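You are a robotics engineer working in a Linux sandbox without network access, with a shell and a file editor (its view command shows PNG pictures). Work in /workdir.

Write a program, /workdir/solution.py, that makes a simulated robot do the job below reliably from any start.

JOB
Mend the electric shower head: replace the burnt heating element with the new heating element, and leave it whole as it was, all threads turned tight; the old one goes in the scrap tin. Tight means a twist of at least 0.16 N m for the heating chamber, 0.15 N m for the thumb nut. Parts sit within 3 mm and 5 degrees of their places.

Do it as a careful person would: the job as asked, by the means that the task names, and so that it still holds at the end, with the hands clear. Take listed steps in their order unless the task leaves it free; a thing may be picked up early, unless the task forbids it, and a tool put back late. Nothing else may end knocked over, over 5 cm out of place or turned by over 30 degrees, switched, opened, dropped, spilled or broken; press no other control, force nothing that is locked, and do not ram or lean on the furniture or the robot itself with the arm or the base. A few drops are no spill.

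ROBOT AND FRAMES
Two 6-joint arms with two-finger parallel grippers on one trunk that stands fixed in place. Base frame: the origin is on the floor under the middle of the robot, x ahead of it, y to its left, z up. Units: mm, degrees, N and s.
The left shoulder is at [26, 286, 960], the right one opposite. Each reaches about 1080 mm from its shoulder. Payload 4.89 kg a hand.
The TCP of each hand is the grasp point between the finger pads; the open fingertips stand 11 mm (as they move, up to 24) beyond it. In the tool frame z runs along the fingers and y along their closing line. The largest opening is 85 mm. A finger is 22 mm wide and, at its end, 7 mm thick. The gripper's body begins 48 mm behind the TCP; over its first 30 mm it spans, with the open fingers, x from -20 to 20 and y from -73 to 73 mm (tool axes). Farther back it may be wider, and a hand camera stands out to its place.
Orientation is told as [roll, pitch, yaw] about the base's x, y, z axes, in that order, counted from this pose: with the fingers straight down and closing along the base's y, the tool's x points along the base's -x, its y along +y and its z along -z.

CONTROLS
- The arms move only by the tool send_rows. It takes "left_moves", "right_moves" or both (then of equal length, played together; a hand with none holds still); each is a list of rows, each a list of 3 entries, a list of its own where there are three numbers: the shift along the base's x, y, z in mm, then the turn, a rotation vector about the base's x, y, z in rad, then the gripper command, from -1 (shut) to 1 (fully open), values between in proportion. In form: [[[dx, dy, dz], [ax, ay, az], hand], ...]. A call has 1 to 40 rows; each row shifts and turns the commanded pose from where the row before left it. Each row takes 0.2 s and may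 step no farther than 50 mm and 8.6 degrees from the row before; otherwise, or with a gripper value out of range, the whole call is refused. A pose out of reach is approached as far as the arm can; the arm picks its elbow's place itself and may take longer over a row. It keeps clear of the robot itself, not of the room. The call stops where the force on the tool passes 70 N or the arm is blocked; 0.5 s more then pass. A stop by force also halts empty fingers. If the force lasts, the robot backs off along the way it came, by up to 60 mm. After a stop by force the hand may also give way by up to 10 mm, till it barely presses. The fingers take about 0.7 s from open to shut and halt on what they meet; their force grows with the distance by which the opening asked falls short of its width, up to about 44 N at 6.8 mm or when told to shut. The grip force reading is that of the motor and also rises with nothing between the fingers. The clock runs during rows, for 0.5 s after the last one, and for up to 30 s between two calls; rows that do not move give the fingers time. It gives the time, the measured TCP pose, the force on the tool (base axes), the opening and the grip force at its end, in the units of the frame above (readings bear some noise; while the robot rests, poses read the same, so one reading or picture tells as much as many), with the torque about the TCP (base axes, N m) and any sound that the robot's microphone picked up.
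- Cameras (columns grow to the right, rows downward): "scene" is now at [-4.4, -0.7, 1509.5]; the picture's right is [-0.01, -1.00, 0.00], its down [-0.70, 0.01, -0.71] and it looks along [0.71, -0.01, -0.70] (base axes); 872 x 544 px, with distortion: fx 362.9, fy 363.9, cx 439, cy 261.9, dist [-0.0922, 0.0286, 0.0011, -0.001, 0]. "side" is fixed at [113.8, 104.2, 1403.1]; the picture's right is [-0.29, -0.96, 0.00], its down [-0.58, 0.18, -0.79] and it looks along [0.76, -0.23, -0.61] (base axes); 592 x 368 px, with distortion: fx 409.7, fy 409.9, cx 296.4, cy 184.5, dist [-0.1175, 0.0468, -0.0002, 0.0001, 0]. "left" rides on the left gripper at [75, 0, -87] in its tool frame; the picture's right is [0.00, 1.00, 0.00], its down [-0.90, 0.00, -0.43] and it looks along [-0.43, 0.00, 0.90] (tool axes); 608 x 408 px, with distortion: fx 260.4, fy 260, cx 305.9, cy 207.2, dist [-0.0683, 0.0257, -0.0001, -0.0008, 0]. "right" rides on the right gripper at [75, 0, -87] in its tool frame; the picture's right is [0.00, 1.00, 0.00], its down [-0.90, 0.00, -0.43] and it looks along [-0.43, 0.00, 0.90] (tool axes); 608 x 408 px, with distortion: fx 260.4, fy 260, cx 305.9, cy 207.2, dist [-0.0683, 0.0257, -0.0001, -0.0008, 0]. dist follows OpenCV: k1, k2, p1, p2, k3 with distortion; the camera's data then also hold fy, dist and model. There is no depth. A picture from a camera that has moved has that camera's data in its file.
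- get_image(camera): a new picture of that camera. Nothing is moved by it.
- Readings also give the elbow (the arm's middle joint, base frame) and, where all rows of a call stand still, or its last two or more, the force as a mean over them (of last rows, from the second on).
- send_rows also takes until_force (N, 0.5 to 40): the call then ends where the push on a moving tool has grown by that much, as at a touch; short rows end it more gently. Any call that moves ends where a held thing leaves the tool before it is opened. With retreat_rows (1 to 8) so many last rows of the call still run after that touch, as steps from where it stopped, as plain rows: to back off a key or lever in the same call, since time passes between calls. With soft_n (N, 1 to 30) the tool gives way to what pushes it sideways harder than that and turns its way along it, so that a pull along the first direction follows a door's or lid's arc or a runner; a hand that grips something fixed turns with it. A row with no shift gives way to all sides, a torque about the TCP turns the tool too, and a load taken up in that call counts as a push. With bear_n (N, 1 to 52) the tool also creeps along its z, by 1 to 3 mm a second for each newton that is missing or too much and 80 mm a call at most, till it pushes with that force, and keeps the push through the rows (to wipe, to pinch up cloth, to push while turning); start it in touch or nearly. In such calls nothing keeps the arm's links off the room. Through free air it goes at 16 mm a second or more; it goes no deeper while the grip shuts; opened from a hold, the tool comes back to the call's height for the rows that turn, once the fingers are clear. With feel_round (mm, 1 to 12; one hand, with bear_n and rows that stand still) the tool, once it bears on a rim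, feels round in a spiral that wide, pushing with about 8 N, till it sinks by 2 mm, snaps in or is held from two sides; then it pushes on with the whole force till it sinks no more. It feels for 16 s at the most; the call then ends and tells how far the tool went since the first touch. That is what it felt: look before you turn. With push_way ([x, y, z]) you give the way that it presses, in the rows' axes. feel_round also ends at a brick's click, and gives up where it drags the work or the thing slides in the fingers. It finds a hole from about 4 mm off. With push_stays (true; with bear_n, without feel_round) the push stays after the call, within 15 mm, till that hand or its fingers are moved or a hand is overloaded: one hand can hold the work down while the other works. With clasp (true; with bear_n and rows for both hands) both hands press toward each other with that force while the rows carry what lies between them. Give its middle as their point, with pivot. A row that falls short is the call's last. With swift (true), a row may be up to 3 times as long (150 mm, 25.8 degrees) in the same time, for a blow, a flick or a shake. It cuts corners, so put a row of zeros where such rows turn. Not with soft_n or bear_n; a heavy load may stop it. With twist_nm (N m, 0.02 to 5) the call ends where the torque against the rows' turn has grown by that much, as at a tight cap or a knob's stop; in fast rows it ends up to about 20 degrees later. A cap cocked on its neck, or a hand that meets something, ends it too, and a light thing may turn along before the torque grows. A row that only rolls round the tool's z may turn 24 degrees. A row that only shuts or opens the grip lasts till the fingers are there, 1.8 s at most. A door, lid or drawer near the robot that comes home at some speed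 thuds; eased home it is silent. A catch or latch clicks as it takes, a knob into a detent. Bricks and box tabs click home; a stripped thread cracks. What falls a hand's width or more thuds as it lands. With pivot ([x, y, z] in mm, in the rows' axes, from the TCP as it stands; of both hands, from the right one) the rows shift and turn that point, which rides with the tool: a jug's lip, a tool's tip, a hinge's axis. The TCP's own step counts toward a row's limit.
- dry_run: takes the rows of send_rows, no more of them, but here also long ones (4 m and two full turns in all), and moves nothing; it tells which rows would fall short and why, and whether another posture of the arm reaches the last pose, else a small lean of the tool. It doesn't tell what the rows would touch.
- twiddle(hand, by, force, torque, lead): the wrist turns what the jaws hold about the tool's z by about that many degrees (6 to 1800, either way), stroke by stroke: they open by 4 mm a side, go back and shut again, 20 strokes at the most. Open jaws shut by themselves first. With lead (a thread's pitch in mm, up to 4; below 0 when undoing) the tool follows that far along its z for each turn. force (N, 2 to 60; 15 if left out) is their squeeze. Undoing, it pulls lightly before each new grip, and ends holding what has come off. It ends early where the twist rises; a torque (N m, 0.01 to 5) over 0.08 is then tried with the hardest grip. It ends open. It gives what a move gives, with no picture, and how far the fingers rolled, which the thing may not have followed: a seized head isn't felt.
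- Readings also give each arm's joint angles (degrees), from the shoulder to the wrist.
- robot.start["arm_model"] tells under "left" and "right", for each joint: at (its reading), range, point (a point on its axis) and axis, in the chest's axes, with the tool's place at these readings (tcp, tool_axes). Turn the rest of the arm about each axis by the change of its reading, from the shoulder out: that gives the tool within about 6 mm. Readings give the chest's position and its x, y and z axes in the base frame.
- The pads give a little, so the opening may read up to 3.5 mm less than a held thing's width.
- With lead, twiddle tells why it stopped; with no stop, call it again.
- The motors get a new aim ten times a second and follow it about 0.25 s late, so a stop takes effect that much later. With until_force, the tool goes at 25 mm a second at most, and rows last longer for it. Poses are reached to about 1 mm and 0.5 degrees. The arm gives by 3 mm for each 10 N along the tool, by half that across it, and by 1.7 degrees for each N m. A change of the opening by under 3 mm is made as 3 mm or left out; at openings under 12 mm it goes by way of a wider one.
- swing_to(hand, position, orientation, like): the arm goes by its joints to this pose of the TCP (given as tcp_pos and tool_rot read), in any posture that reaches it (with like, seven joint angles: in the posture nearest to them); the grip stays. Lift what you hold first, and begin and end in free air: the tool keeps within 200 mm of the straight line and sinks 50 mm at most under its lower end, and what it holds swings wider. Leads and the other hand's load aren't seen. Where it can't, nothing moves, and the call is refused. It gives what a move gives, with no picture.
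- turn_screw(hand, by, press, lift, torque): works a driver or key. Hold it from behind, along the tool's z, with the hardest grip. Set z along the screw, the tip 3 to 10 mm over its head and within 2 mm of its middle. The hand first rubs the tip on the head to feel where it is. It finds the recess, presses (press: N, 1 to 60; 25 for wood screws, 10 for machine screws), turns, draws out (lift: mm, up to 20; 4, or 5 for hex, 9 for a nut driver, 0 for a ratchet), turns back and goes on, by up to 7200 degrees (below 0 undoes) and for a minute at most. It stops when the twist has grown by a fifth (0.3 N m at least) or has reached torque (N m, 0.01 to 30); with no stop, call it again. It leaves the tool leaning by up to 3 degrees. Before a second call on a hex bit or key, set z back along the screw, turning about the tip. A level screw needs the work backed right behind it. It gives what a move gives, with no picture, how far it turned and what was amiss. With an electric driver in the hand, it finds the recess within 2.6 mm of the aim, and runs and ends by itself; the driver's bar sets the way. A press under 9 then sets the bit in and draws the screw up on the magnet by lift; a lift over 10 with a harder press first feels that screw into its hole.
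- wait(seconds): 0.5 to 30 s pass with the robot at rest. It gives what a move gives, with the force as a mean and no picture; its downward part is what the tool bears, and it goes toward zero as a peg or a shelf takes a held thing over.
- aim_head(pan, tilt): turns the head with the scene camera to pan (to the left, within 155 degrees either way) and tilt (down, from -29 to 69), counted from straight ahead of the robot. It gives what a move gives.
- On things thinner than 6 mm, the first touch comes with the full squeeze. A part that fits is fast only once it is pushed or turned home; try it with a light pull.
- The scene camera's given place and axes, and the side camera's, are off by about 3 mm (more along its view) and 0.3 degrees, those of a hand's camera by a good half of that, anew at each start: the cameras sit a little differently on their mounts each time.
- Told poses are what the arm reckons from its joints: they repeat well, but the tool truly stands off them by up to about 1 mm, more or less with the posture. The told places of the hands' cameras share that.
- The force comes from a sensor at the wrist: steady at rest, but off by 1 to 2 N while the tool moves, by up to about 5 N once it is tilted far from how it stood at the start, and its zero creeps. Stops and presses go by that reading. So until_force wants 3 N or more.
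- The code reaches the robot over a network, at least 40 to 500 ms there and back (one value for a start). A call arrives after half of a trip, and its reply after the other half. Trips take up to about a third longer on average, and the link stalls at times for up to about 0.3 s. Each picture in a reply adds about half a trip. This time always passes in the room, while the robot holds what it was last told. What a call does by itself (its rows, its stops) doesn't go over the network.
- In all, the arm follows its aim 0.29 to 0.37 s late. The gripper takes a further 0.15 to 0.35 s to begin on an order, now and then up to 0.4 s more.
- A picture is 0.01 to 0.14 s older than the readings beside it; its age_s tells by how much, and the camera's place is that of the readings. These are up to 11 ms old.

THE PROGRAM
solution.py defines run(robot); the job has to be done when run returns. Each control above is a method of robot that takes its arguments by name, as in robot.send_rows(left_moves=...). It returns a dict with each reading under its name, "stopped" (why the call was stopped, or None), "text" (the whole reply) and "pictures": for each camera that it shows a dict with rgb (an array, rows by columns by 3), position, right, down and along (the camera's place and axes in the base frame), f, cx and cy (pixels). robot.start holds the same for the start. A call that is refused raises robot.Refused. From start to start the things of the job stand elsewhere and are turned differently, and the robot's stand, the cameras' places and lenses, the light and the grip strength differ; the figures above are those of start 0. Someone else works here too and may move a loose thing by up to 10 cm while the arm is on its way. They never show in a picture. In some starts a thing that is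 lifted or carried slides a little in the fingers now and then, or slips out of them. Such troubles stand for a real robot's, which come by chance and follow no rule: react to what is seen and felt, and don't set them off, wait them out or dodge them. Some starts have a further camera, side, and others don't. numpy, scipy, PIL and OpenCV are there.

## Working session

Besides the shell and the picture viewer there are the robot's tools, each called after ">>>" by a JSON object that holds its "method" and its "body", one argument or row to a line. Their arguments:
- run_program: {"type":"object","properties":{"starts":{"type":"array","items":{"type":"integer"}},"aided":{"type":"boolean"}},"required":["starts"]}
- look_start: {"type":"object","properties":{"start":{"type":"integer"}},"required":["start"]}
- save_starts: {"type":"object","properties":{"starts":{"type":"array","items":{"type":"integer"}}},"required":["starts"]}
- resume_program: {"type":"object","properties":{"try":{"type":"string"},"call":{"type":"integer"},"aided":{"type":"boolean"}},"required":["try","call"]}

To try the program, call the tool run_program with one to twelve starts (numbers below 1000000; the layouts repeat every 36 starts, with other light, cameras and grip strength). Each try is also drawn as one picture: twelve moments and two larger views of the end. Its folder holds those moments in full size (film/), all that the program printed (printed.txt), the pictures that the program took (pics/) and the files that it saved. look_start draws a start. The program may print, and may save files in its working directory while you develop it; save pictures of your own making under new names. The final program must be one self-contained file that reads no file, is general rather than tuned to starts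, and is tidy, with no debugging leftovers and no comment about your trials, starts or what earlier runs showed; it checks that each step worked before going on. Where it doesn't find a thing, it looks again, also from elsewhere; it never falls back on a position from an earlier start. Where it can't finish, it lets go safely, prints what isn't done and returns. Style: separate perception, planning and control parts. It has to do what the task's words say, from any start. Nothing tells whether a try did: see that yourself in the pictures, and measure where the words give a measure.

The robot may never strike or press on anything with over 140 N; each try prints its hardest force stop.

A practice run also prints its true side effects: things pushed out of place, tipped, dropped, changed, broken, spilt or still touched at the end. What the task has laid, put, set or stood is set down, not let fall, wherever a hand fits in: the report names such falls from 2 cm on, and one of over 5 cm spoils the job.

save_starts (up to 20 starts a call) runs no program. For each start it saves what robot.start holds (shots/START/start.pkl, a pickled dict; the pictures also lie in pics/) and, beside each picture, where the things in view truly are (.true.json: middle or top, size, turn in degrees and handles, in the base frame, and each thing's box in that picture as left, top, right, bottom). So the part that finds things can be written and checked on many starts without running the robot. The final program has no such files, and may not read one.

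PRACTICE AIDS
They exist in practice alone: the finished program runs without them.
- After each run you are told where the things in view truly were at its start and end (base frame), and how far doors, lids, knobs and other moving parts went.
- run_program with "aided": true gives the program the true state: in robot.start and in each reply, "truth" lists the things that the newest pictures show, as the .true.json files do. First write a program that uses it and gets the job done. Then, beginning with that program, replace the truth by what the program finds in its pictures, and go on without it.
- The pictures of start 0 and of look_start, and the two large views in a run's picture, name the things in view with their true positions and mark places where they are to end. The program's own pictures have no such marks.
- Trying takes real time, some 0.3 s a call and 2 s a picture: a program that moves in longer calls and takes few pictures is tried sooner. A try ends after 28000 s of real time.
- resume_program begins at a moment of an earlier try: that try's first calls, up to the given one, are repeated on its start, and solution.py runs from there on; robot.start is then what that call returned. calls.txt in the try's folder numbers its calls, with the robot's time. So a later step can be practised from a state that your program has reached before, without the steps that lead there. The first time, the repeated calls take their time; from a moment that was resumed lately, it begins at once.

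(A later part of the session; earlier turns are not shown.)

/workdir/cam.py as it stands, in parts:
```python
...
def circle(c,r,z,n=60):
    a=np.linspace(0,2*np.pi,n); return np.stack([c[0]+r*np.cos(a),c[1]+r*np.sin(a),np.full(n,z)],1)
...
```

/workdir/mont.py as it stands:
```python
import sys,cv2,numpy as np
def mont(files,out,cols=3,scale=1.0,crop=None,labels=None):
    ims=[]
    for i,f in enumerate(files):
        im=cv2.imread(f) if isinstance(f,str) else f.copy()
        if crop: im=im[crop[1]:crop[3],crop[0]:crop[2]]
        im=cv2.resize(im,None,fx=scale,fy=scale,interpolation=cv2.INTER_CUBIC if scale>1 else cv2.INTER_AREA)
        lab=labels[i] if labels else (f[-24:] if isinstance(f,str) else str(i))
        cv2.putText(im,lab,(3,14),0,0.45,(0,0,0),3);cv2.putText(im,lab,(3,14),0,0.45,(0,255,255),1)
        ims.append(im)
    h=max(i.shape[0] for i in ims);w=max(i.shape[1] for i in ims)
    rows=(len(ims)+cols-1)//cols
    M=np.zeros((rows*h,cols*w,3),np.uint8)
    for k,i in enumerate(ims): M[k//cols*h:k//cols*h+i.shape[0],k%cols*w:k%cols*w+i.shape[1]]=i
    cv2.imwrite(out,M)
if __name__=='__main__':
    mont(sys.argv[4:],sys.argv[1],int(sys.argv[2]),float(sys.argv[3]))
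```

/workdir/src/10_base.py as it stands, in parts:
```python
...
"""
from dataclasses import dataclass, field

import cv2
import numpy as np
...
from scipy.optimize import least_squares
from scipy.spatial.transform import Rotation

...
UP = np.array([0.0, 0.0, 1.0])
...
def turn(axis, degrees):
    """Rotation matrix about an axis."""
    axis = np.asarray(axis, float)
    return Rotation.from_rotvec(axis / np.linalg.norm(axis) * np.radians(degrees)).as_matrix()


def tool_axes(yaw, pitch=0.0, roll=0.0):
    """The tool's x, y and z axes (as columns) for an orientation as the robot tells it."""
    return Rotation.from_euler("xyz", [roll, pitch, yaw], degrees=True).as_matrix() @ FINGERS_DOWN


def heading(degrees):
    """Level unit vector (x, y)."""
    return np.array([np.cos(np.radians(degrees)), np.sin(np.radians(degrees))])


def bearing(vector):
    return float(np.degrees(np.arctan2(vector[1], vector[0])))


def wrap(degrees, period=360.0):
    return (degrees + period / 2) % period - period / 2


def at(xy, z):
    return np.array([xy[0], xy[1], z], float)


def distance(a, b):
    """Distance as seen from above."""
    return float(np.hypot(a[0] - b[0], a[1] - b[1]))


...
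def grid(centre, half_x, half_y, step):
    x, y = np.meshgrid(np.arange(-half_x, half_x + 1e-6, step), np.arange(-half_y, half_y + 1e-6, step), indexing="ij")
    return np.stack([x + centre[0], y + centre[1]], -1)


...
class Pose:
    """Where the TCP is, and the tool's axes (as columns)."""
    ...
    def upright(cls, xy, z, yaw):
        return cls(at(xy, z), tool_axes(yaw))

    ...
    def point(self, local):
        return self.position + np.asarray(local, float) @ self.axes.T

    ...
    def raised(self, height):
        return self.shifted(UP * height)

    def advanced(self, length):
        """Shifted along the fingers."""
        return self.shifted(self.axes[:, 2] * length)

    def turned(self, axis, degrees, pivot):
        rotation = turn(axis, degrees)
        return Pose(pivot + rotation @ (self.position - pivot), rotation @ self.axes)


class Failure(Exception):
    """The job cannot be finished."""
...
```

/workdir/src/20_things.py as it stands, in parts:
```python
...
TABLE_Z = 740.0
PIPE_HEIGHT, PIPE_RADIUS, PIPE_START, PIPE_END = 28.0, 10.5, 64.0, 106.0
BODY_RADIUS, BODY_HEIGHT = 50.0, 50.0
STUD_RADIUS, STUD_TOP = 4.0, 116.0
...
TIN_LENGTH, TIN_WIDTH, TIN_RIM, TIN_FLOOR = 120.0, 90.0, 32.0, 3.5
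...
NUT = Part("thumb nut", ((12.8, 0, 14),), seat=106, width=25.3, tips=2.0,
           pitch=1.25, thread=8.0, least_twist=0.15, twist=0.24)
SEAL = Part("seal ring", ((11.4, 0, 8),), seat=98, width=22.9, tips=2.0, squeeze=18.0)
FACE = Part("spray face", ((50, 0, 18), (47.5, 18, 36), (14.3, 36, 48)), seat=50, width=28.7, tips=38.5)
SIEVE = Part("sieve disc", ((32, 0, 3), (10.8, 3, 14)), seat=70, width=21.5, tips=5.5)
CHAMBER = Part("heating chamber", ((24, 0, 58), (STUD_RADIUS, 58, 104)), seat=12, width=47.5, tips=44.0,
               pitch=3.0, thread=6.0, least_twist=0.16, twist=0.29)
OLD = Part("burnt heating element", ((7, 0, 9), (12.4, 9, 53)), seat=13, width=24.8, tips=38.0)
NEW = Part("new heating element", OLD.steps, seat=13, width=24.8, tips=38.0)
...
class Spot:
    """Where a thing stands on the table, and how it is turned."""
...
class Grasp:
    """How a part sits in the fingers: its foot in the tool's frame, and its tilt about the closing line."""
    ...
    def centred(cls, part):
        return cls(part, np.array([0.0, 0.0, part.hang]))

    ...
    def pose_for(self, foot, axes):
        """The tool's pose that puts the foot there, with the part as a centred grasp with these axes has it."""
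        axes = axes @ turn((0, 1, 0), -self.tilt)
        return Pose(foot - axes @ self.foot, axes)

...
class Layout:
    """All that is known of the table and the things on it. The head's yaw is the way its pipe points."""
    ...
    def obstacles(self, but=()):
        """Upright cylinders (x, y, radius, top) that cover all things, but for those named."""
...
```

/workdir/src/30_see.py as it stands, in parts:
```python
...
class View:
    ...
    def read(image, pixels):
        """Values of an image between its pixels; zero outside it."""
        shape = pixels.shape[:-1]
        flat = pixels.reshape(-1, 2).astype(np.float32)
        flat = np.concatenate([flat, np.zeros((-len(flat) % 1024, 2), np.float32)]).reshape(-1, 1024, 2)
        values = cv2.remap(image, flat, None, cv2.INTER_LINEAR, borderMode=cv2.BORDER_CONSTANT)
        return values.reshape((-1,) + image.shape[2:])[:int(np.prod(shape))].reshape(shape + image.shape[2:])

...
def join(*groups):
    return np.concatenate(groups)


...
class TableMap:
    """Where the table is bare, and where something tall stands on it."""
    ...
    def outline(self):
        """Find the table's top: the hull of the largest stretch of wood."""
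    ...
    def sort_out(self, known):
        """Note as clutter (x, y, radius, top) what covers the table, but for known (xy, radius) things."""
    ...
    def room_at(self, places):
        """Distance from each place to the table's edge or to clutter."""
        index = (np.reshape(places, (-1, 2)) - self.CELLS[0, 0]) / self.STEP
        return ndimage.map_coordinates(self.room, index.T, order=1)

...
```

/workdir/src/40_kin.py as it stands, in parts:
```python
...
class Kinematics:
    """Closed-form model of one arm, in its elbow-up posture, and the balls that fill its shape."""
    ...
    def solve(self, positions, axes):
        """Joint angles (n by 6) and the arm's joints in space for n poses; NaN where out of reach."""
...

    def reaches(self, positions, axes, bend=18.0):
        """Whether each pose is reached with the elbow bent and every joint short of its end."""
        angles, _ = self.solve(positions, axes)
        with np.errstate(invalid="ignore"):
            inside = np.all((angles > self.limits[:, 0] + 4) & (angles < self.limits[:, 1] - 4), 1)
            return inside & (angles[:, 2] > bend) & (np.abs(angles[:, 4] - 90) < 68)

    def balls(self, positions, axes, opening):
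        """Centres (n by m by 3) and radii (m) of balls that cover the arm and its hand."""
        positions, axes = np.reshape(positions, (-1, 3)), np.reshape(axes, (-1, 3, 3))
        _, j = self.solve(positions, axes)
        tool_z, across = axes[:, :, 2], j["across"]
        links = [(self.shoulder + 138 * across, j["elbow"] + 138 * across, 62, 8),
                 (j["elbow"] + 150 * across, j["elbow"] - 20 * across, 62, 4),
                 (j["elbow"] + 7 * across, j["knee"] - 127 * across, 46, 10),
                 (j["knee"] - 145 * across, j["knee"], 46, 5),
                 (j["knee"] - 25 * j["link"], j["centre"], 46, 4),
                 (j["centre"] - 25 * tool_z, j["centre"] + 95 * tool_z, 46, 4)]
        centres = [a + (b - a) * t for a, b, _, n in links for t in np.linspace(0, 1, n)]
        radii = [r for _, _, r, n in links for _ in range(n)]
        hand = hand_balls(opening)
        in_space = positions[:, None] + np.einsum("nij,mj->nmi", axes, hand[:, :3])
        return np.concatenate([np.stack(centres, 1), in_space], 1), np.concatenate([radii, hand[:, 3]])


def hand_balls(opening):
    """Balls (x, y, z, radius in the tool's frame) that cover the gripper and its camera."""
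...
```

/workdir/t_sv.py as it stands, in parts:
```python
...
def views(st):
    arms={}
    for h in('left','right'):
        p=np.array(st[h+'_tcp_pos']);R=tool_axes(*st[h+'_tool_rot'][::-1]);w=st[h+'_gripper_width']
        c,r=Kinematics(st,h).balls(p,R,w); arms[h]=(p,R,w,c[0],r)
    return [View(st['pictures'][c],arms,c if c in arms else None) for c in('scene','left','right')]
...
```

```bash
cd /workdir; cat > src/45_plan.py <<'EOF'


def gaps_to_posts(centres, radii, posts):
    """For each pose, the least gap between its balls and some upright cylinders."""
    low, high = centres.min((0, 1)) - 150, centres.max((0, 1)) + 150
    posts = posts[np.all((posts[:, :2] > low[:2]) & (posts[:, :2] < high[:2]), 1) & (posts[:, 3] > low[2])]
    gaps = np.full(len(centres), 100.0)
    for x, y, radius, top in posts:
        aside = np.hypot(centres[..., 0] - x, centres[..., 1] - y) - radius
        above = centres[..., 2] - top
        gap = np.hypot(np.maximum(aside, 0), np.maximum(above, 0)) + np.minimum(np.maximum(aside, above), 0)
        gaps = np.minimum(gaps, (gap - radii).min(1))
    return gaps


def gaps_to_balls(centres, radii, other_centres, other_radii):
    gaps = cdist(centres.reshape(-1, 3), other_centres.reshape(-1, 3)).reshape(centres.shape[:2] + (-1,))
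    return (gaps - radii[:, None] - np.ravel(other_radii)).min((1, 2))


class Planner:
    """Chooses poses and ways that an arm reaches, and that keep it clear of the things and of the other arm."""
    ARM_GAP = 8.0       # wanted between the two arms on top of what is wanted between an arm and a thing

    def __init__(self, layout, arms):
        self.layout, self.arms = layout, arms

    def gaps(self, arm, poses, opening, grasp=None, but=()):
        """The room round the arm, and round what it holds, in each pose; far below zero if out of reach."""
        positions, axes = np.array([p.position for p in poses]), np.array([p.axes for p in poses])
        gaps = np.full(len(poses), -999.0)
        good = arm.model.reaches(positions, axes)
        if good.any():
            centres, radii = arm.model.balls(positions[good], axes[good], opening, grasp)
            other = next(each for each in self.arms.values() if each is not arm)
            gaps[good] = np.minimum(gaps_to_posts(centres, radii, self.layout.obstacles(but)),
                                    gaps_to_balls(centres, radii, *other.balls()) - self.ARM_GAP)
        return gaps

    def route(self, arm, goal, grasp=None, but=()):
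        """Corners of a low way through free air to a pose, or None."""
        start, best = arm.pose, (0.0, None)
        opening = arm.opening
        ends = self.gaps(arm, [start, goal], opening, grasp, but)
        if ends[1] < 0:
            return None
        wanted = min(14.0, ends.min() - 1.0)
        lowest = max(start.position[2], goal.position[2])
        ways = [[goal]]
        for height in np.arange(lowest, max(lowest + 1, TABLE_Z + 360), 20.0):
            up, over = start.raised(height - start.position[2]), goal.raised(height - goal.position[2])
            ways += [[up, over, goal], [up, Pose(up.position, goal.axes), over, goal],
                     [up, Pose(over.position, start.axes), over, goal]]
        for corners in ways:
            poses = [pose for a, b in zip([start] + corners, corners) for pose in arm.model.glide(a, b, 12.0)]
            gap = self.gaps(arm, poses, opening, grasp, but).min()
            if gap >= wanted:
                return corners
            best = max(best, (gap, corners), key=lambda pair: pair[0])
        return best[1]

    def best_yaw(self, arm, poses_at, opening, grasp=None, but=(), yaws=None, prefer=None):
        """The yaw whose poses, as poses_at(yaw) gives them, leave room and lie near a preferred yaw."""
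        prefer = arm.pose.yaw if prefer is None else prefer
        yaws = prefer + np.arange(-180.0, 180.0, 15.0) if yaws is None else np.asarray(yaws, float)
        poses = [poses_at(yaw) for yaw in yaws]
        gaps = self.gaps(arm, sum(poses, []), opening, grasp, but).reshape(len(yaws), -1).min(1)
        best = np.argmax(np.minimum(gaps, 16.0) - np.abs(wrap(yaws - prefer)) / 45.0)
        return float(yaws[best]), float(gaps[best])

    def hold_poses(self):
        """Poses in which the left hand takes the pipe and leaves the right hand room to turn, the best first."""
        left, right, head = self.arms["left"], self.arms["right"], self.layout.head
        pipe, across = at(heading(head.yaw), 0), at(heading(head.yaw + 90), 0)
        grip = head.point(PIPE_GRIP, 0, PIPE_HEIGHT)
        work = [Pose.upright(head.xy, TABLE_Z + CHAMBER.seat + CHAMBER.hang + lift, yaw)
                for lift in (0, 50, 100) for yaw in range(0, 360, 20)]
        centres, radii = right.model.balls([p.position for p in work], [p.axes for p in work], CHAMBER.width + 16)
        busy = np.isfinite(centres).all((1, 2))
        found = []
        for lean, roll, flip in product(range(30, 80, 5), (0, -12, 12, -24, 24, -36, 36, -48, 48), (0, 180)):
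            pose = Pose.upright(grip, grip[2] + 8.0, head.yaw + flip).turned(across, lean, grip).turned(pipe, roll, grip)
            way = [pose, pose.advanced(-25), pose.advanced(-50), self.hold_approach(pose)]
            positions, axes = [p.position for p in way], [p.axes for p in way]
            if not left.model.reaches(positions, axes, wrist=12.0).all():
                continue
            balls, sizes = left.model.balls(positions, axes, PIPE_OPENING)
            sizes_seen = np.broadcast_to(radii, centres.shape[:2])[busy]
            to_things = gaps_to_posts(balls, sizes, self.layout.obstacles(but=("pipe",))).min()
            to_table = (balls[..., 2] - sizes).min() - TABLE_Z
            to_right = gaps_to_balls(balls[:1], sizes, centres[busy], sizes_seen)[0]
            if min(to_things - 3, to_table - 2, to_right - 6) > 0:
                worth = min(to_things, 14) + min(to_table, 10) + min(to_right, 28) - abs(roll) / 5 - abs(lean - 50) / 10
                found.append((worth, pose))
        return [pose for _, pose in sorted(found, key=lambda pair: -pair[0])]

    @staticmethod
    def hold_approach(pose):
        return pose.advanced(-60).raised(30)

    def resting_place(self, grasp):
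        """A free spot on the table near the head for the held part, with the yaw to set it down in."""
        arm, part, head = self.arms["right"], grasp.part, self.layout.head
        places = grid(head.xy, 300, 300, 12).reshape(-1, 2)
        posts = self.layout.obstacles()
        room = np.minimum((cdist(places, posts[:, :2]) - posts[:, 2]).min(1), self.layout.table.room_at(places) - 15)
        reach = np.linalg.norm(places - arm.model.shoulder[:2], axis=1)
        cost = np.linalg.norm(places - head.xy, axis=1) + np.maximum(reach - 820, 0)
        for margin, wanted in ((42, 15), (30, 10), (18, 6)):
            free = np.flatnonzero(room > part.radius + margin)
            for xy in places[free[np.argsort(cost[free])]][:250]:
                def column(yaw):
                    return [grasp.upright(xy, TABLE_Z + lift, yaw) for lift in (0, 40, 80, STUD_TOP + 15)]

                if self.gaps(arm, column(arm.pose.yaw)[::3], part.width).min() > -200:
                    yaw, gap = self.best_yaw(arm, column, part.width + 26)
                    if gap > wanted:
                        return Spot(xy, yaw)
        raise Failure(f"there is no free place for the {part.name}")

    def tin_pose(self, grasp):
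        """A pose that lays the held element, leaning far over, on the tin's floor."""
        arm, tin = self.arms["right"], self.layout.tin
        found = []
        for lean, way, flip in product(range(20, 65, 5), range(-90, 91, 15), (0, 180)):
            outward = bearing(tin.xy - arm.model.shoulder[:2]) + way
            foot = at(tin.xy + 18 * heading(outward), TABLE_Z + TIN_FLOOR + 6)
            pose = grasp.pose_for(foot, tool_axes(outward, -lean) @ turn(UP, flip))
            gap = self.gaps(arm, [pose, pose.raised(35), pose.raised(70)], grasp.part.width + 14, grasp).min()
            found.append((min(gap, 8.0) * 4 + min(lean, 50) / 2 - abs(way) / 15, gap, pose))
        _, gap, pose = max(found, key=lambda entry: entry[0])
        if gap < 1:
            raise Failure("the scrap tin is out of reach")
        return pose
EOF
python3 - <<'EOF'
s=open('/workdir/src/40_kin.py').read()
s=s.replace('''    def reaches(self, positions, axes, bend=18.0):
        """Whether each pose is reached with the elbow bent and every joint short of its end."""
        angles, _ = self.solve(positions, axes)
        with np.errstate(invalid="ignore"):
            inside = np.all((angles > self.limits[:, 0] + 4) & (angles < self.limits[:, 1] - 4), 1)
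            return inside & (angles[:, 2] > bend) & (np.abs(angles[:, 4] - 90) < 68)

    def balls(self, positions, axes, opening):
        """Centres (n by m by 3) and radii (m) of balls that cover the arm and its hand."""''','''    def reaches(self, positions, axes, wrist=3.0):
        """Whether each pose is reached with the elbow bent and every joint short of its end."""
        angles, _ = self.solve(positions, axes)
        spare = np.array([4, 4, 14, 4, 4, wrist])
        with np.errstate(invalid="ignore"):
            inside = np.all((angles > self.limits[:, 0] + spare) & (angles < self.limits[:, 1] - spare), 1)
            return inside & (np.abs(angles[:, 4] - 90) < 68)

    def wrist_angle(self, pose):
        """The last joint's angle, counted as a turn about the tool's z."""
        return float(self.solve(pose.position, pose.axes)[0][0, 5] * self.side)

    def glide(self, start, goal, step):
        """Poses at even steps from one pose to another, rolling the way round that the last joint allows."""
        normal = np.cross(start.axes[:, 2], goal.axes[:, 2])
        angle = np.arctan2(np.linalg.norm(normal), start.axes[:, 2] @ goal.axes[:, 2])
        swing = normal / max(np.linalg.norm(normal), 1e-9) * angle
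        roll = bearing((start.axes.T @ Rotation.from_rotvec(-swing).as_matrix() @ goal.axes)[:, 0])
        roll += 360 * np.round(np.nan_to_num(self.wrist_angle(goal) - self.wrist_angle(start) - roll) / 360)
        shift = goal.position - start.position
        count = int(np.ceil(max(np.linalg.norm(shift) / step, np.hypot(np.degrees(angle), roll) / 8.3, 1)))
        return [Pose(start.position + shift * share,
                     Rotation.from_rotvec(swing * share).as_matrix() @ start.axes @ turn(UP, roll * share))
                for share in np.arange(1, count + 1) / count]

    def balls(self, positions, axes, opening, grasp=None):
        """Centres (n by m by 3) and radii (m) of balls that cover the arm, its hand and what it holds."""''')
s=s.replace('''        hand = hand_balls(opening)
''','''        hand = np.concatenate([hand_balls(opening), grasp.balls()]) if grasp else hand_balls(opening)
''')
open('/workdir/src/40_kin.py','w').write(s)
b=open('/workdir/src/10_base.py').read()
b=b.replace('from dataclasses import dataclass, field\n','from dataclasses import dataclass, field\nfrom itertools import product\n').replace('from scipy.spatial.transform','from scipy.spatial.distance import cdist\nfrom scipy.spatial.transform')
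open('/workdir/src/10_base.py','w').write(b)
t=open('/workdir/src/20_things.py').read()
t=t.replace('BODY_RADIUS, BODY_HEIGHT =','PIPE_GRIP, PIPE_OPENING = 84.0, 42.0\nBODY_RADIUS, BODY_HEIGHT =')
open('/workdir/src/20_things.py','w').write(t)
EOF
cat > t_plan.py <<'EOF'
import sys,time,ds,glob
exec(''.join(open(f).read() for f in sorted(glob.glob('src/[1-4]*.py'))))
from mont import mont
import t_sv
class FakeArm:
    def __init__(s,st,h):
        s.model=Kinematics(st,h); s.pose=Pose(np.array(st[h+'_tcp_pos']),tool_axes(*st[h+'_tool_rot'][::-1])); s.opening=85
    def balls(s):
        c,r=s.model.balls(s.pose.position,s.pose.axes,s.opening); return c[0],r
ims=[]
for s in map(int,sys.argv[1:]):
    st,T=ds.start(s); t0=time.time(); V=t_sv.views(st); M=TableMap()
    for v in V: M.add(v)
    M.outline()
    L=Layout(M,Spot(T['spray face']['xy'],T['shower body']['yaw']+180),Spot(T['spares block']['xy'],T['spares block']['yaw']),Spot(T['scrap tin']['xy'],T['scrap tin']['yaw']))
    M.sort_out([(L.head.xy,170),(L.block.xy,70),(L.tin.xy,110)])
    A={h:FakeArm(st,h) for h in('left','right')}; P=Planner(L,A); l,r=A['left'],A['right']
    l.pose=rest=Pose.upright((450,420),1080,0); r.pose=Pose.upright(L.head.xy,930,L.head.yaw+180); l.opening=42
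    H=P.hold_poses(); line='%d holds %d '%(s,len(H))
    if H:
        h=H[0]; z=h.axes[:,2]; pipe=at(heading(L.head.yaw),0)
        line+='lean %.0f roll %.0f cam %s '%(np.degrees(np.arcsin(-z@pipe)),np.degrees(np.arcsin(h.axes[2,1])),'up' if h.axes[2,0]>0 else 'down')
        ro=P.route(l,P.hold_approach(h)); line+='route %s '%(None if ro is None else [int(p.position[2]) for p in ro])
        l.pose=h; l.opening=21
    line+='%.1fs |'%(time.time()-t0)
    for part in(NUT,SEAL,FACE,SIEVE,CHAMBER):
        g=Grasp.centred(part); L.fitted.remove(part); r.pose=g.upright(L.head.xy,TABLE_Z+STUD_TOP+15,L.head.yaw+180); r.opening=part.width
        try:
            sp=P.resting_place(g); ro=P.route(r,g.upright(sp.xy,TABLE_Z+25,sp.yaw),g)
            L.laid[part]=sp; line+=' %.0f/%.0f%s'%(distance(sp.xy,L.head.xy),wrap(sp.yaw-r.pose.yaw),'' if ro else '!')
        except Failure as e: line+=' FAIL'
    g=Grasp.centred(OLD); L.fitted.remove(OLD); r.pose=g.upright(L.head.xy,TABLE_Z+65,L.head.yaw+180); r.opening=25
    try:
        tp=P.tin_pose(g); ro=P.route(r,tp.raised(70),g)
        line+=' | tin lean %.0f way %.0f cam %s route %s'%(np.degrees(np.arccos(-tp.axes[2,2])),bearing(tp.axes[:,2]),'up' if tp.axes[2,0]>0 else 'down',None if ro is None else [int(p.position[2]) for p in ro])
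    except Failure as e: line+=' TINFAIL'
    y,gap=P.best_yaw(r,lambda y:[Grasp.centred(NEW).upright(L.block.xy,749+d,y) for d in(0,50,100)],48,but=(NEW,))
    line+=' | block gap %.0f %.1fs'%(gap,time.time()-t0)
    print(line)
    im=np.dstack([M.top*70]*3).astype(np.uint8); im=cv2.resize(im,None,fx=2.5,fy=2.5)
    def px(xy): return (int((xy[1]+1150)/2),int((xy[0]-200)/2))
    for x,y,rr,t in L.obstacles(): cv2.circle(im,px((x,y)),int(rr/2),(0,0,255) if t>900 else (0,200,0),1)
    for c,rr in zip(*l.balls()):
        if c[2]-rr<900: cv2.circle(im,px(c),int(rr/2),(255,150,0),1)
    ims.append(np.ascontiguousarray(im[::-1,::-1][:450,300:]))
mont(ims[:12],'v/a.png',3,.9,labels=sys.argv[1:])
EOF
python3 t_plan.py $(seq 0 35)
```

```text
0 holds 9 lean 50 roll 0 cam down route [841] 0.7s | 107/45 111/-15 167/105! 125/-165 180/0 | tin lean 50 way -34 cam down route [859] | block gap -28 2.0s
1 holds 15 lean 50 roll 0 cam down route [841] 0.7s | 107/15 107/-30 163/0 128/-90 150/0 | tin lean 50 way 41 cam down route [859] | block gap 29 1.5s
2 holds 0 0.6s | 107/45 107/15 158/0 125/0 186/0 | tin lean 50 way 25 cam up route [859] | block gap 29 1.5s
3 holds 10 lean 50 roll -0 cam down route None 0.3s | 107/-90 107/-45 144/0 146/-90 178/0 | tin lean 40 way -33 cam down route [867] | block gap 29 2.1s
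4 holds 11 lean 50 roll 0 cam down route [841] 1.0s | 107/30 107/-15 144/0 182/0 197/0 | tin lean 50 way -39 cam down route [859] | block gap -19 2.5s
5 holds 12 lean 50 roll -0 cam down route [841] 1.0s | 107/-30 111/30 167/0 183/-15 118/0 | tin lean 45 way -2 cam down route [907, 907, 907, 863] | block gap -39 2.1s
6 holds 19 lean 50 roll -0 cam down route [841] 0.7s | 107/60 107/-45 152/90! 194/0 252/0 | tin lean 50 way 27 cam down route [859] | block gap -7 2.8s
7 holds 10 lean 50 roll -0 cam down route [841] 0.9s | 107/60 107/-75 192/60! 168/0 178/0 | tin lean 50 way 26 cam down route [859] | block gap -53 2.1s
8 holds 6 lean 50 roll 12 cam down route [840] 0.9s | 107/-75 107/-105 144/0 125/0 178/0 | tin lean 50 way -19 cam down route [859] | block gap -45 1.9s
9 holds 12 lean 45 roll 0 cam down route [846] 0.8s | 107/45 107/-30 163/0 195/45 122/-120 | tin lean 45 way 16 cam down route [863] | block gap -55 1.9s
10 holds 12 lean 50 roll 0 cam down route [841] 0.8s | 107/-75 107/75 210/0 125/0 134/0 | tin lean 50 way -20 cam up route [927, 927, 859] | block gap 17 1.9s
11 holds 10 lean 50 roll 0 cam down route [841] 0.7s | 107/45 107/105 152/-90 180/0 129/120 | tin lean 45 way 11 cam down route [863] | block gap -10 2.7s
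12 holds 10 lean 45 roll 0 cam down route [846] 1.3s | 107/-30 111/30 168/0 180/60 180/0 | tin lean 50 way 26 cam up route [859] | block gap -27 2.5s
13 holds 9 lean 50 roll 0 cam down route [841] 0.8s | 107/60 108/-90 152/0 193/0 119/-30 | tin lean 45 way 12 cam down route [863] | block gap 6 2.3s
14 holds 10 lean 50 roll 0 cam down route [841] 0.8s | 109/120 114/-90 216/45 163/0 180/0 | tin lean 50 way -35 cam down route [859] | block gap 9 1.7s
15 holds 10 lean 50 roll 0 cam down route [841] 0.8s | 107/45 107/-15 210/0 132/0 156/90 | tin lean 50 way -35 cam down route [859] | block gap 19 1.8s
16 holds 10 lean 50 roll 0 cam down route [841] 0.8s | 107/-30 111/30 187/60! 178/0 119/-30 | tin lean 50 way -77 cam down route [859] | block gap -60 3.5s
17 holds 19 lean 50 roll 0 cam down route [841] 1.0s | 108/30 111/75 210/0 183/60 121/0 | tin lean 45 way 26 cam up route [863] | block gap -30 2.8s
18 holds 0 0.6s | 107/15 107/15 148/0 125/0 156/0 | tin lean 50 way -27 cam down route [859] | block gap 29 1.5s
19 holds 10 lean 50 roll 0 cam down route [841] 1.0s | 107/30 111/-30 146/-90! 178/-30 180/0 | tin lean 50 way 27 cam down route [859] | block gap -41 3.6s
20 holds 12 lean 50 roll 0 cam down route [841] 0.7s | 109/45 146/90 216/0 130/0 312/0 | tin lean 50 way -33 cam down route [859] | block gap -8 3.0s
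21 holds 9 lean 50 roll 0 cam down route [841] 0.8s | 114/-75 109/-90 205/-60! 178/0 315/-15 | tin lean 45 way 30 cam down route [863] | block gap -48 5.3s
22 holds 8 lean 50 roll -0 cam down route [841] 0.9s | 107/-90 128/-15 204/-60! 214/0 146/0 | tin lean 50 way 26 cam up route [859] | block gap -51 4.7s
23 holds 10 lean 50 roll 0 cam down route [841] 1.0s | 107/45 111/-30 145/15 182/0 156/90 | tin lean 50 way 54 cam down route [859] | block gap -15 2.8s
24 holds 0 0.6s | 107/45 107/15 163/0 125/0 188/0 | tin lean 50 way 39 cam up route [859] | block gap 29 1.4s
25 holds 10 lean 50 roll 0 cam down route [841] 0.9s | 107/60 124/105 182/0 195/0 198/60 | tin lean 45 way 26 cam up route [863] | block gap -43 3.2s
26 holds 8 lean 50 roll -0 cam down route [841] 1.0s | 107/-45 111/0 148/105! 182/0 247/0 | tin lean 50 way -18 cam down route [859] | block gap -51 3.7s
27 holds 6 lean 50 roll 0 cam down route [841] 0.4s | 107/105 111/105 201/60! 150/0 118/-150 | tin lean 50 way -7 cam down route [859] | block gap -60 3.0s
28 holds 15 lean 50 roll 0 cam down route [841] 0.8s | 107/-45 108/45 210/0 200/-30 277/0 | tin lean 50 way 27 cam up route [859] | block gap -26 4.0s
29 holds 10 lean 50 roll 0 cam down route [841] 0.7s | 107/105 107/45 167/90! 180/0 122/0 | tin lean 50 way -19 cam down route [859] | block gap -19 2.2s
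30 holds 6 lean 50 roll 0 cam down route [841] 1.5s | 107/60 111/90 152/0 182/0 173/75 | tin lean 50 way -34 cam up route [859] | block gap -28 2.8s
31 holds 9 lean 50 roll 0 cam down route [841] 1.0s | 107/60 118/105 192/0 207/30 121/0 | tin lean 50 way -9 cam down route [859] | block gap -51 3.7s
32 holds 18 lean 50 roll 0 cam down route [841] 0.8s | 107/-45 108/30 152/0 125/105 186/0 | tin lean 45 way -3 cam down route [863] | block gap 4 2.2s
33 holds 4 lean 45 roll 12 cam down route [845] 0.7s | 107/-30 107/-30 215/0 194/0 118/0 | tin lean 45 way 30 cam down route [863] | block gap -40 1.9s
34 holds 16 lean 50 roll 0 cam down route [841] 0.5s | 107/30 111/-30 170/0 180/-60 180/0 | tin lean 50 way -34 cam up route [859] | block gap -29 2.4s
35 holds 2 lean 45 roll 12 cam down route [845] 1.0s | 107/75 107/-90 144/0 125/0 178/0 | tin lean 50 way -40 cam down route [859] | block gap -48 2.1s
```

```bash
cd /workdir; cat > t_hold.py <<'EOF'
import sys,time,ds,glob
exec(''.join(open(f).read() for f in sorted(glob.glob('src/[1-4]*.py'))))
import t_sv
exec(open('t_plan.py').read().split('import t_sv')[1].split('ims=[]')[0])
for s in map(int,sys.argv[1:]):
    st,T=ds.start(s); V=t_sv.views(st); M=TableMap()
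    for v in V: M.add(v)
    M.outline()
    L=Layout(M,Spot(T['spray face']['xy'],T['shower body']['yaw']+180),Spot(T['spares block']['xy'],T['spares block']['yaw']),Spot(T['scrap tin']['xy'],T['scrap tin']['yaw']))
    M.sort_out([(L.head.xy,170),(L.block.xy,70),(L.tin.xy,110)])
    left,right=FakeArm(st,'left'),FakeArm(st,'right'); head=L.head
    pipe, across = at(heading(head.yaw), 0), at(heading(head.yaw + 90), 0)
    grip = head.point(PIPE_GRIP, 0, PIPE_HEIGHT)
    work = [Pose.upright(head.xy, TABLE_Z + CHAMBER.seat + CHAMBER.hang + lift, yaw) for lift in (0, 50, 100) for yaw in range(0, 360, 20)]
    centres, radii = right.model.balls([p.position for p in work], [p.axes for p in work], CHAMBER.width + 16)
    print('start',s,head.xy,head.yaw, T.get('leaflet'))
    for flip in(0,180):
      print('flip',flip)
      for lean in range(0,80,5):
        line='%3d '%lean
        for roll in range(-72,1,8):
            pose = Pose.upright(grip, grip[2] + 8.0, head.yaw + flip).turned(across, lean, grip).turned(pipe, roll, grip)
            way=[pose,pose.advanced(-25),pose.advanced(-50)]
            positions, axes = [p.position for p in way], [p.axes for p in way]
            a,_=left.model.solve(positions,axes)
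            if not left.model.reaches(positions, axes, wrist=12.0).all(): line+=' | %-15s'%('x %3.0f %3.0f %4.0f'%(a[:,2].min(),a[0,4],a[0,5])); continue
            balls, sizes = left.model.balls(positions, axes, PIPE_OPENING)
            line+=' | %3.0f %3.0f %3.0f %3.0f'%(gaps_to_posts(balls, sizes, L.obstacles(but=("pipe",))).min(),(balls[..., 2] - sizes).min() - TABLE_Z,gaps_to_balls(balls[:1], sizes, centres, np.broadcast_to(radii,centres.shape[:2]))[0],a[:,2].min())
        print(line)
EOF
python3 t_hold.py 18 2
```

```text
start 18 [ 778. -214.] 59.0 None
flip 0
  0  | -44 -60  17  63 | -13 -21  10  65 |  -8  -4   5  66 |   8  -3  -7  65 |   5  -2 -21  62 |   7   1 -33  57 |   6   3 -42  49 |  -6   6 -51  38 | -13   9 -59  21 | x nan  90   87 
  5  | -44 -60  20  63 | -21 -21  15  66 | -10  -5  11  66 |  15  -4  -3  65 |  13  -2 -18  62 |  14   0 -31  57 |  12   3 -31  50 |   2   5 -41  39 |  -5   9 -43  22 | x nan  85   86 
 10  | -45 -60  23  63 | -29 -22  18  66 | -10  -5  14  66 |   8  -4  -0  65 |  20  -2 -14  62 |  20  -0 -25  57 |  19   2 -28  50 |  10   5 -30  40 |   5   8 -31  23 | x nan  80   85 
 15  | -52 -62  26  62 | -31 -23  22  65 | -18  -5  18  66 |   0  -4   5  65 |  20  -3  -7  62 |  21  -1 -15  57 |  22   2 -31  50 |  14   5 -35  40 |   1   8 -29  23 | x nan  75   83 
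 20  | -53 -63  29  61 | -33 -25  25  64 | -21  -5  23  65 |  -4  -4  12  64 |  20  -3   1  61 |  21  -1 -12  56 |  21   2 -26  49 |   0   4 -35  39 | -19   8 -33  23 | x nan  70   82 
 25  | -50 -65  29  58 | -36 -28  29  62 | -18  -5  27  63 |  -3  -4  19  63 |  20  -3   6  60 |  20  -1  -7  55 |  13   1 -19  48 | -11   4 -27  38 | -36   7 -30  22 | x nan  65   80 
 30  | -51 -68  29  56 | -36 -31  30  59 | -24  -6  31  61 |   2  -5  24  61 |  19  -3   9  58 |  20  -1  -7  54 |   8   1 -19  47 | -18   4 -25  37 | -44   7 -27  21 | x nan  61   78 
 35  | -53 -70  28  52 | -45 -34  29  57 | -25  -6  30  59 |   7  -5  29  58 |  19  -3  12  56 |  11  -1  -3  52 |  -3   1 -14  45 | -21   4 -25  36 | -47   7 -27  19 | x nan  56   76 
 40  | -50 -73  28  48 | -41 -38  29  53 | -23  -6  30  56 |   4  -5  31  56 |  -6  -3  17  54 | -12  -1   3  50 | -25   1  -7  43 | -37   4 -19  33 | -51   7 -21  17 | x nan  51   74 
 45  | -54 -76  27  44 | -40 -41  28  49 | -20  -8  29  52 | -19  -4  31  53 | -29  -3  23  51 | -34  -1  11  47 | -41   1  -0  40 | -49   4 -10  31 | x  12  45   70  | x nan  47   71 
 50  | x  39  24   77  | -38 -43  28  45 | -28 -10  29  49 | -44  -4  30  49 | -47  -3  31  47 | -52  -1  20  44 | -55   2   8  37 | -53   4  -0  27 | x nan  40   67  | x nan  42   68 
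 55  | x  33  19   73  | x  41  21   68  | x  45  23   64  | -52  -4  30  46 | -51  -3  31  44 | -55  -1  28  40 | -55   2  17  33 | -55   5  11  22 | x nan  36   63  | x nan  38   65 
 60  | x  28  14   67  | x  38  16   60  | x  41  18   57  | x  42  20   55  | -55  -2  31  39 | -54  -0  33  35 | -55   2  27  27 | x  13  30   57  | x nan  32   58  | x nan  34   61 
 65  | x  28   9   53  | x  36  12   47  | x  38  14   44  | x  37  16   44  | x  34  19   44  | x  28  21   46  | -55   3  34  18 | x nan  26   50  | x nan  28   52  | x nan  30   55 
 70  | x  33   6   23  | x  34   9   23  | x  32  11   25  | x  29  14   28  | x  23  16   31  | x  11  18   34  | x nan  20   38  | x nan  22   41  | x nan  24   45  | x nan  26   48 
 75  | x nan   6  -25  | x nan   8  -11  | x nan  10   -2  | x nan  12    6  | x nan  14   13  | x nan  16   19  | x nan  18   25  | x nan  20   30  | x nan  21   35  | x nan  23   40 
flip 180
  0  | -44 -60  17  63 | -13 -21  10  65 |  -8  -4   5  66 |  14  -3  -1  65 |  14  -2 -14  62 |  14   1 -28  57 |  15   3 -42  49 |  16   6 -51  38 |  13   9 -59  21 | x nan  90  -93 
  5  | -44 -60  20  63 | -21 -21  15  66 | -10  -5  11  66 |  15  -4   4  65 |  17  -2  -8  62 |  17   0 -19  57 |  18   3 -29  50 |  19   5 -41  39 |  21   9 -43  22 | x nan  85  -94 
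 10  | -45 -60  23  63 | -29 -22  18  66 | -10  -5  15  66 |   8  -4  10  65 |  20  -2   0  62 |  20  -0 -13  57 |  21   2 -21  50 |  22   5 -29  40 |  20   8 -31  23 | x nan  80  -95 
 15  | -52 -62  26  62 | -31 -23  22  65 | -18  -5  19  66 |   0  -4  17  65 |  20  -3   5  62 |  21  -1 -10  57 |  22   2 -17  50 |  14   5 -28  40 |   1   8 -29  23 | x nan  75  -97 
 20  | -53 -63  29  61 | -33 -25  25  64 | -21  -5  23  65 |  -4  -4  23  64 |  20  -3  10  61 |  21  -1  -3  56 |  21   2 -14  49 |   0   4 -23  39 | -19   8 -26  23 | x nan  70  -98 
 25  | -50 -65  29  58 | -36 -28  29  62 | -18  -5  27  63 |  -3  -4  27  63 |  20  -3  17  60 |  20  -1   6  55 |  13   1  -6  48 | -11   4 -13  38 | -36   7 -18  22 | x nan  65 -100 
 30  | -51 -68  29  56 | -36 -31  30  59 | -24  -6  31  61 |   2  -5  31  61 |  19  -3  25  58 |  20  -1  14  54 |   8   1   3  47 | -18   4  -2  37 | -44   7  -7  21 | x nan  61 -102 
 35  | -53 -70  28  52 | -45 -34  29  57 | -25  -6  30  59 |   7  -5  32  58 |  19  -3  31  56 |  11  -1  20  52 |  -3   1  12  45 | -21   4   8  36 | -47   7   3  19 | x nan  56 -104 
 40  | -50 -73  28  48 | -41 -38  29  53 | -23  -6  30  56 |   4  -5  31  56 |  -6  -3  33  54 | -12  -1  27  50 | -25   1  20  43 | -37   4  16  33 | -51   7  12  17 | x nan  51 -106 
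 45  | -54 -76  27  44 | -40 -41  28  49 | -20  -8  29  52 | -19  -4  31  53 | -29  -3  32  51 | -34  -1  34  47 | -41   1  29  40 | -49   4  25  31 | x  12  45 -110  | x nan  47 -109 
 50  | x  39  24 -103  | -38 -43  28  45 | -28 -10  29  49 | -44  -4  30  49 | -47  -3  32  47 | -52  -1  34  44 | -55   2  36  37 | -53   4  34  27 | x nan  40 -113  | x nan  42 -112 
 55  | x  33  19 -107  | x  41  21 -112  | x  45  23 -116  | -52  -4  30  46 | -51  -3  31  44 | -55  -1  33  40 | -55   0  35  33 | -55  -0  37  22 | x nan  36 -117  | x nan  38 -115 
 60  | x  28  14 -113  | x  38  16 -120  | x  41  18 -123  | x  42  20 -125  | -55  -8  31  39 | -54  -9  33  35 | -55 -10  35  27 | x  13  30 -123  | x nan  32 -122  | x nan  34 -119 
 65  | x  28   9 -127  | x  36  12 -133  | x  38  14 -136  | x  37  16 -136  | x  34  19 -136  | x  28  21 -134  | -55 -20  34  18 | x nan  26 -130  | x nan  28 -128  | x nan  30 -125 
 70  | x  33   6 -157  | x  34   9 -157  | x  32  11 -155  | x  29  14 -152  | x  23  16 -149  | x  11  18 -146  | x nan  20 -142  | x nan  22 -139  | x nan  24 -135  | x nan  26 -132 
 75  | x nan   6  155  | x nan   8  169  | x nan  10  178  | x nan  12 -174  | x nan  14 -167  | x nan  16 -161  | x nan  18 -155  | x nan  20 -150  | x nan  21 -145  | x nan  23 -140 
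start 2 [ 828. -134.] 67.0 None
flip 0
  0  | -47 -60  16  66 | -30 -21  11  68 | -20  -4   4  69 |   8  -3  -7  68 |   5  -2 -22  65 |   7   1 -36  61 |   6   3 -42  54 |  -6   6 -51  44 | -13   9 -58  30 | x nan  90   90 
  5  | -53 -60  19  67 | -36 -21  16  69 | -23  -5  10  70 |   4  -4  -5  69 |  13  -2 -18  66 |  14   0 -29  61 |  12   3 -32  55 |   2   5 -38  45 |  -5   9 -47  31 | x nan  85   88 
 10  | -66 -61  23  67 | -40 -22  19  69 | -26  -5  14  70 |  -5  -4   1  69 |  20  -2 -12  66 |  20  -0 -24  62 |  19   2 -31  55 |   3   5 -28  46 | -15   8 -34  32 | x nan  80   87 
 15  | -70 -62  26  66 | -48 -24  23  69 | -33  -5  19  70 |  -9  -4   5  69 |  20  -3  -7  66 |  21  -1 -17  62 |  20   2 -29  55 |  -6   5 -39  46 | -30   8 -30  33 | x nan  75   85 
 20  | -65 -64  29  65 | -44 -26  26  68 | -29  -5  23  69 | -10  -4  11  68 |  20  -3  -0  66 |  21  -1 -11  61 |  14   2 -25  55 | -11   4 -34  46 | -39   8 -37  33 | x nan  70   84 
 25  | -50 -66  29  63 | -37 -29  30  66 | -16  -5  27  68 |  -6  -4  18  67 |  20  -3   5  65 |  20  -1  -9  61 |  12   1 -18  54 | -14   4 -25  46 | -44   7 -30  33 | x nan  65   82 
 30  | -39 -68  28  61 | -34 -32  29  64 | -12  -6  30  66 |   3  -5  23  65 |  19  -3   7  63 |   3  -1  -5  59 | -13   1 -18  53 | -19   4 -25  45 | -45   7 -29  33 | x nan  60   80 
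 35  | -50 -71  27  58 | -30 -36  29  62 | -14  -6  30  63 |  12  -5  27  63 |  -1  -3  12  62 | -18  -1  -2  58 | -41   1 -16  52 | -43   4 -22  44 | -46   7 -31  32 | x nan  56   79 
 40  | -49 -74  27  54 | -28 -39  28  59 | -14  -6  30  61 |  -5  -5  31  61 | -23  -3  19  59 | -42  -1   3  56 | -51   1  -9  50 | -53   4 -16  42 | -49   7 -25  31 | x nan  51   76 
 45  | -46 -77  27  50 | -28 -43  28  55 | -15  -8  29  58 | -27  -4  31  58 | -44  -3  24  57 | -54  -1  10  53 | -54   1  -1  48 | -54   4  -9  41 | -56   7 -16  29 | x nan  46   74 
 50  | -44 -80  26  46 | -34 -46  27  51 | -36 -12  29  54 | -48  -4  30  55 | -53  -3  31  54 | -55  -1  18  51 | -57   2   9  46 | -54   4  -0  38 | -56   8  -5  27 | x nan  42   71 
 55  | x  41  21   77  | x  47  22   72  | x  51  24   69  | -56  -4  30  52 | -54  -3  32  51 | -55  -1  27  48 | -57   2  19  43 | -57   5  10  35 | -55   8   6  23 | x nan  37   68 
 60  | x  36  16   72  | x  44  17   66  | x  47  19   62  | x  48  21   60  | -56  -2  31  47 | -56  -0  33  44 | -55   2  28  39 | -57   5  20  31 | -57   8  17  16 | x nan  33   64 
 65  | x  33  11   62  | x  41  13   56  | x  45  15   52  | x  45  17   51  | x  43  19   50  | x  40  21   51  | -57   3  35  34 | -56   5  31  24 | x nan  27   56  | x nan  29   59 
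 70  | x  37   7   41  | x  41   9   36  | x  42  11   35  | x  40  13   36  | x  37  15   38  | x  33  18   40  | x  24  20   43  | x   8  21   46  | x nan  23   49  | x nan  25   52 
 75  | x  26   5   -8  | x  29   7    1  | x  28   9    8  | x  26  11   14  | x  20  13   20  | x  11  15   25  | x nan  17   30  | x nan  18   34  | x nan  20   39  | x nan  21   43 
flip 180
  0  | -47 -60  16  66 | -30 -21  11  68 | -20  -4   4  69 |  13  -3  -3  68 |  14  -2 -13  65 |  14   1 -26  61 |  15   3 -42  54 |  16   6 -51  44 |   9   9 -58  30 | x nan  90  -90 
  5  | -53 -60  19  67 | -36 -21  16  69 | -23  -5  10  70 |   4  -4   4  69 |  17  -2  -7  66 |  17   0 -17  61 |  18   3 -32  55 |  16   5 -38  45 |  -5   9 -47  31 | x nan  85  -92 
 10  | -66 -61  23  67 | -40 -22  19  69 | -26  -5  16  70 |  -5  -4  11  69 |  20  -2  -0  66 |  20  -0 -10  62 |  21   2 -22  55 |   3   5 -27  46 | -15   8 -34  32 | x nan  80  -93 
 15  | -70 -62  26  66 | -48 -24  23  69 | -33  -5  19  70 |  -9  -4  17  69 |  20  -3   6  66 |  21  -1  -8  62 |  20   2 -21  55 |  -6   5 -26  46 | -30   8 -28  33 | x nan  75  -95 
 20  | -65 -64  29  65 | -44 -26  26  68 | -29  -5  23  69 | -10  -4  22  68 |  20  -3  12  66 |  20  -1  -3  61 |  14   2 -14  55 | -11   4 -23  46 | -39   8 -25  33 | x nan  70  -96 
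 25  | -50 -66  29  63 | -37 -29  30  66 | -16  -5  27  68 |  -6  -4  26  67 |  15  -3  18  65 |  12  -1   4  61 |   6   1  -4  54 | -14   4 -14  46 | -44   7 -16  33 | x nan  65  -98 
 30  | -39 -68  28  61 | -34 -32  29  64 | -12  -6  30  66 |   3  -5  30  65 |   6  -3  23  63 |   3  -1  13  59 | -13   1   5  53 | -19   4  -4  45 | -45   7  -5  33 | x nan  60 -100 
 35  | -50 -71  27  58 | -30 -36  29  62 | -14  -6  30  63 |  -1  -5  32  63 |  -1  -3  30  62 | -18  -1  21  58 | -41   1  12  52 | -43   4   6  44 | -46   7   6  32 | x nan  56 -101 
 40  | -49 -74  27  54 | -28 -39  28  59 | -14  -6  30  61 |  -5  -5  31  61 | -23  -3  33  59 | -42  -1  29  56 | -51   1  20  50 | -53   4  15  42 | -49   7  14  31 | x nan  51 -104 
 45  | -46 -77  27  50 | -28 -43  28  55 | -15  -8  29  58 | -27  -4  31  58 | -44  -3  33  57 | -54  -1  35  53 | -54   1  28  48 | -54   4  24  41 | -56   7  23  29 | x nan  46 -106 
 50  | -44 -80  26  46 | -34 -46  27  51 | -36 -12  29  54 | -48  -4  30  55 | -53  -3  32  54 | -55  -1  34  51 | -57   2  36  46 | -54   4  34  38 | -56   8  33  27 | x nan  42 -109 
 55  | x  41  21 -103  | x  47  22 -108  | x  51  24 -111  | -56  -4  30  52 | -54  -3  32  51 | -55  -1  34  48 | -57   0  36  43 | -57  -0  38  35 | -55  -0  40  23 | x nan  37 -112 
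 60  | x  36  16 -108  | x  44  17 -114  | x  47  19 -118  | x  48  21 -120  | -56  -8  31  47 | -56  -9  33  44 | -55 -10  35  39 | -57 -11  37  31 | -57 -11  39  16 | x nan  33 -116 
 65  | x  33  11 -118  | x  41  13 -124  | x  45  15 -128  | x  45  17 -129  | x  43  19 -130  | x  40  21 -129  | -57 -20  35  34 | -56 -22  37  24 | x nan  27 -124  | x nan  29 -121 
 70  | x  37   7 -139  | x  41   9 -144  | x  42  11 -145  | x  40  13 -144  | x  37  15 -142  | x  33  18 -140  | x  24  20 -137  | x   8  21 -134  | x nan  23 -131  | x nan  25 -128 
 75  | x  26   5  172  | x  29   7 -179  | x  28   9 -172  | x  26  11 -166  | x  20  13 -160  | x  11  15 -155  | x nan  17 -150  | x nan  18 -146  | x nan  20 -141  | x nan  21 -137 
```

```bash
cd /workdir; python3 mont.py v/b.png 2 1.0 shots/18/pics/000_scene.png shots/18/pics/000_left.png shots/2/pics/000_scene.png shots/2/pics/000_left.png; grep -h -A22 leaflet shots/2/pics/*.true.json | tr -d ' \n' | cut -c1-400
```

```text
(no output)
```

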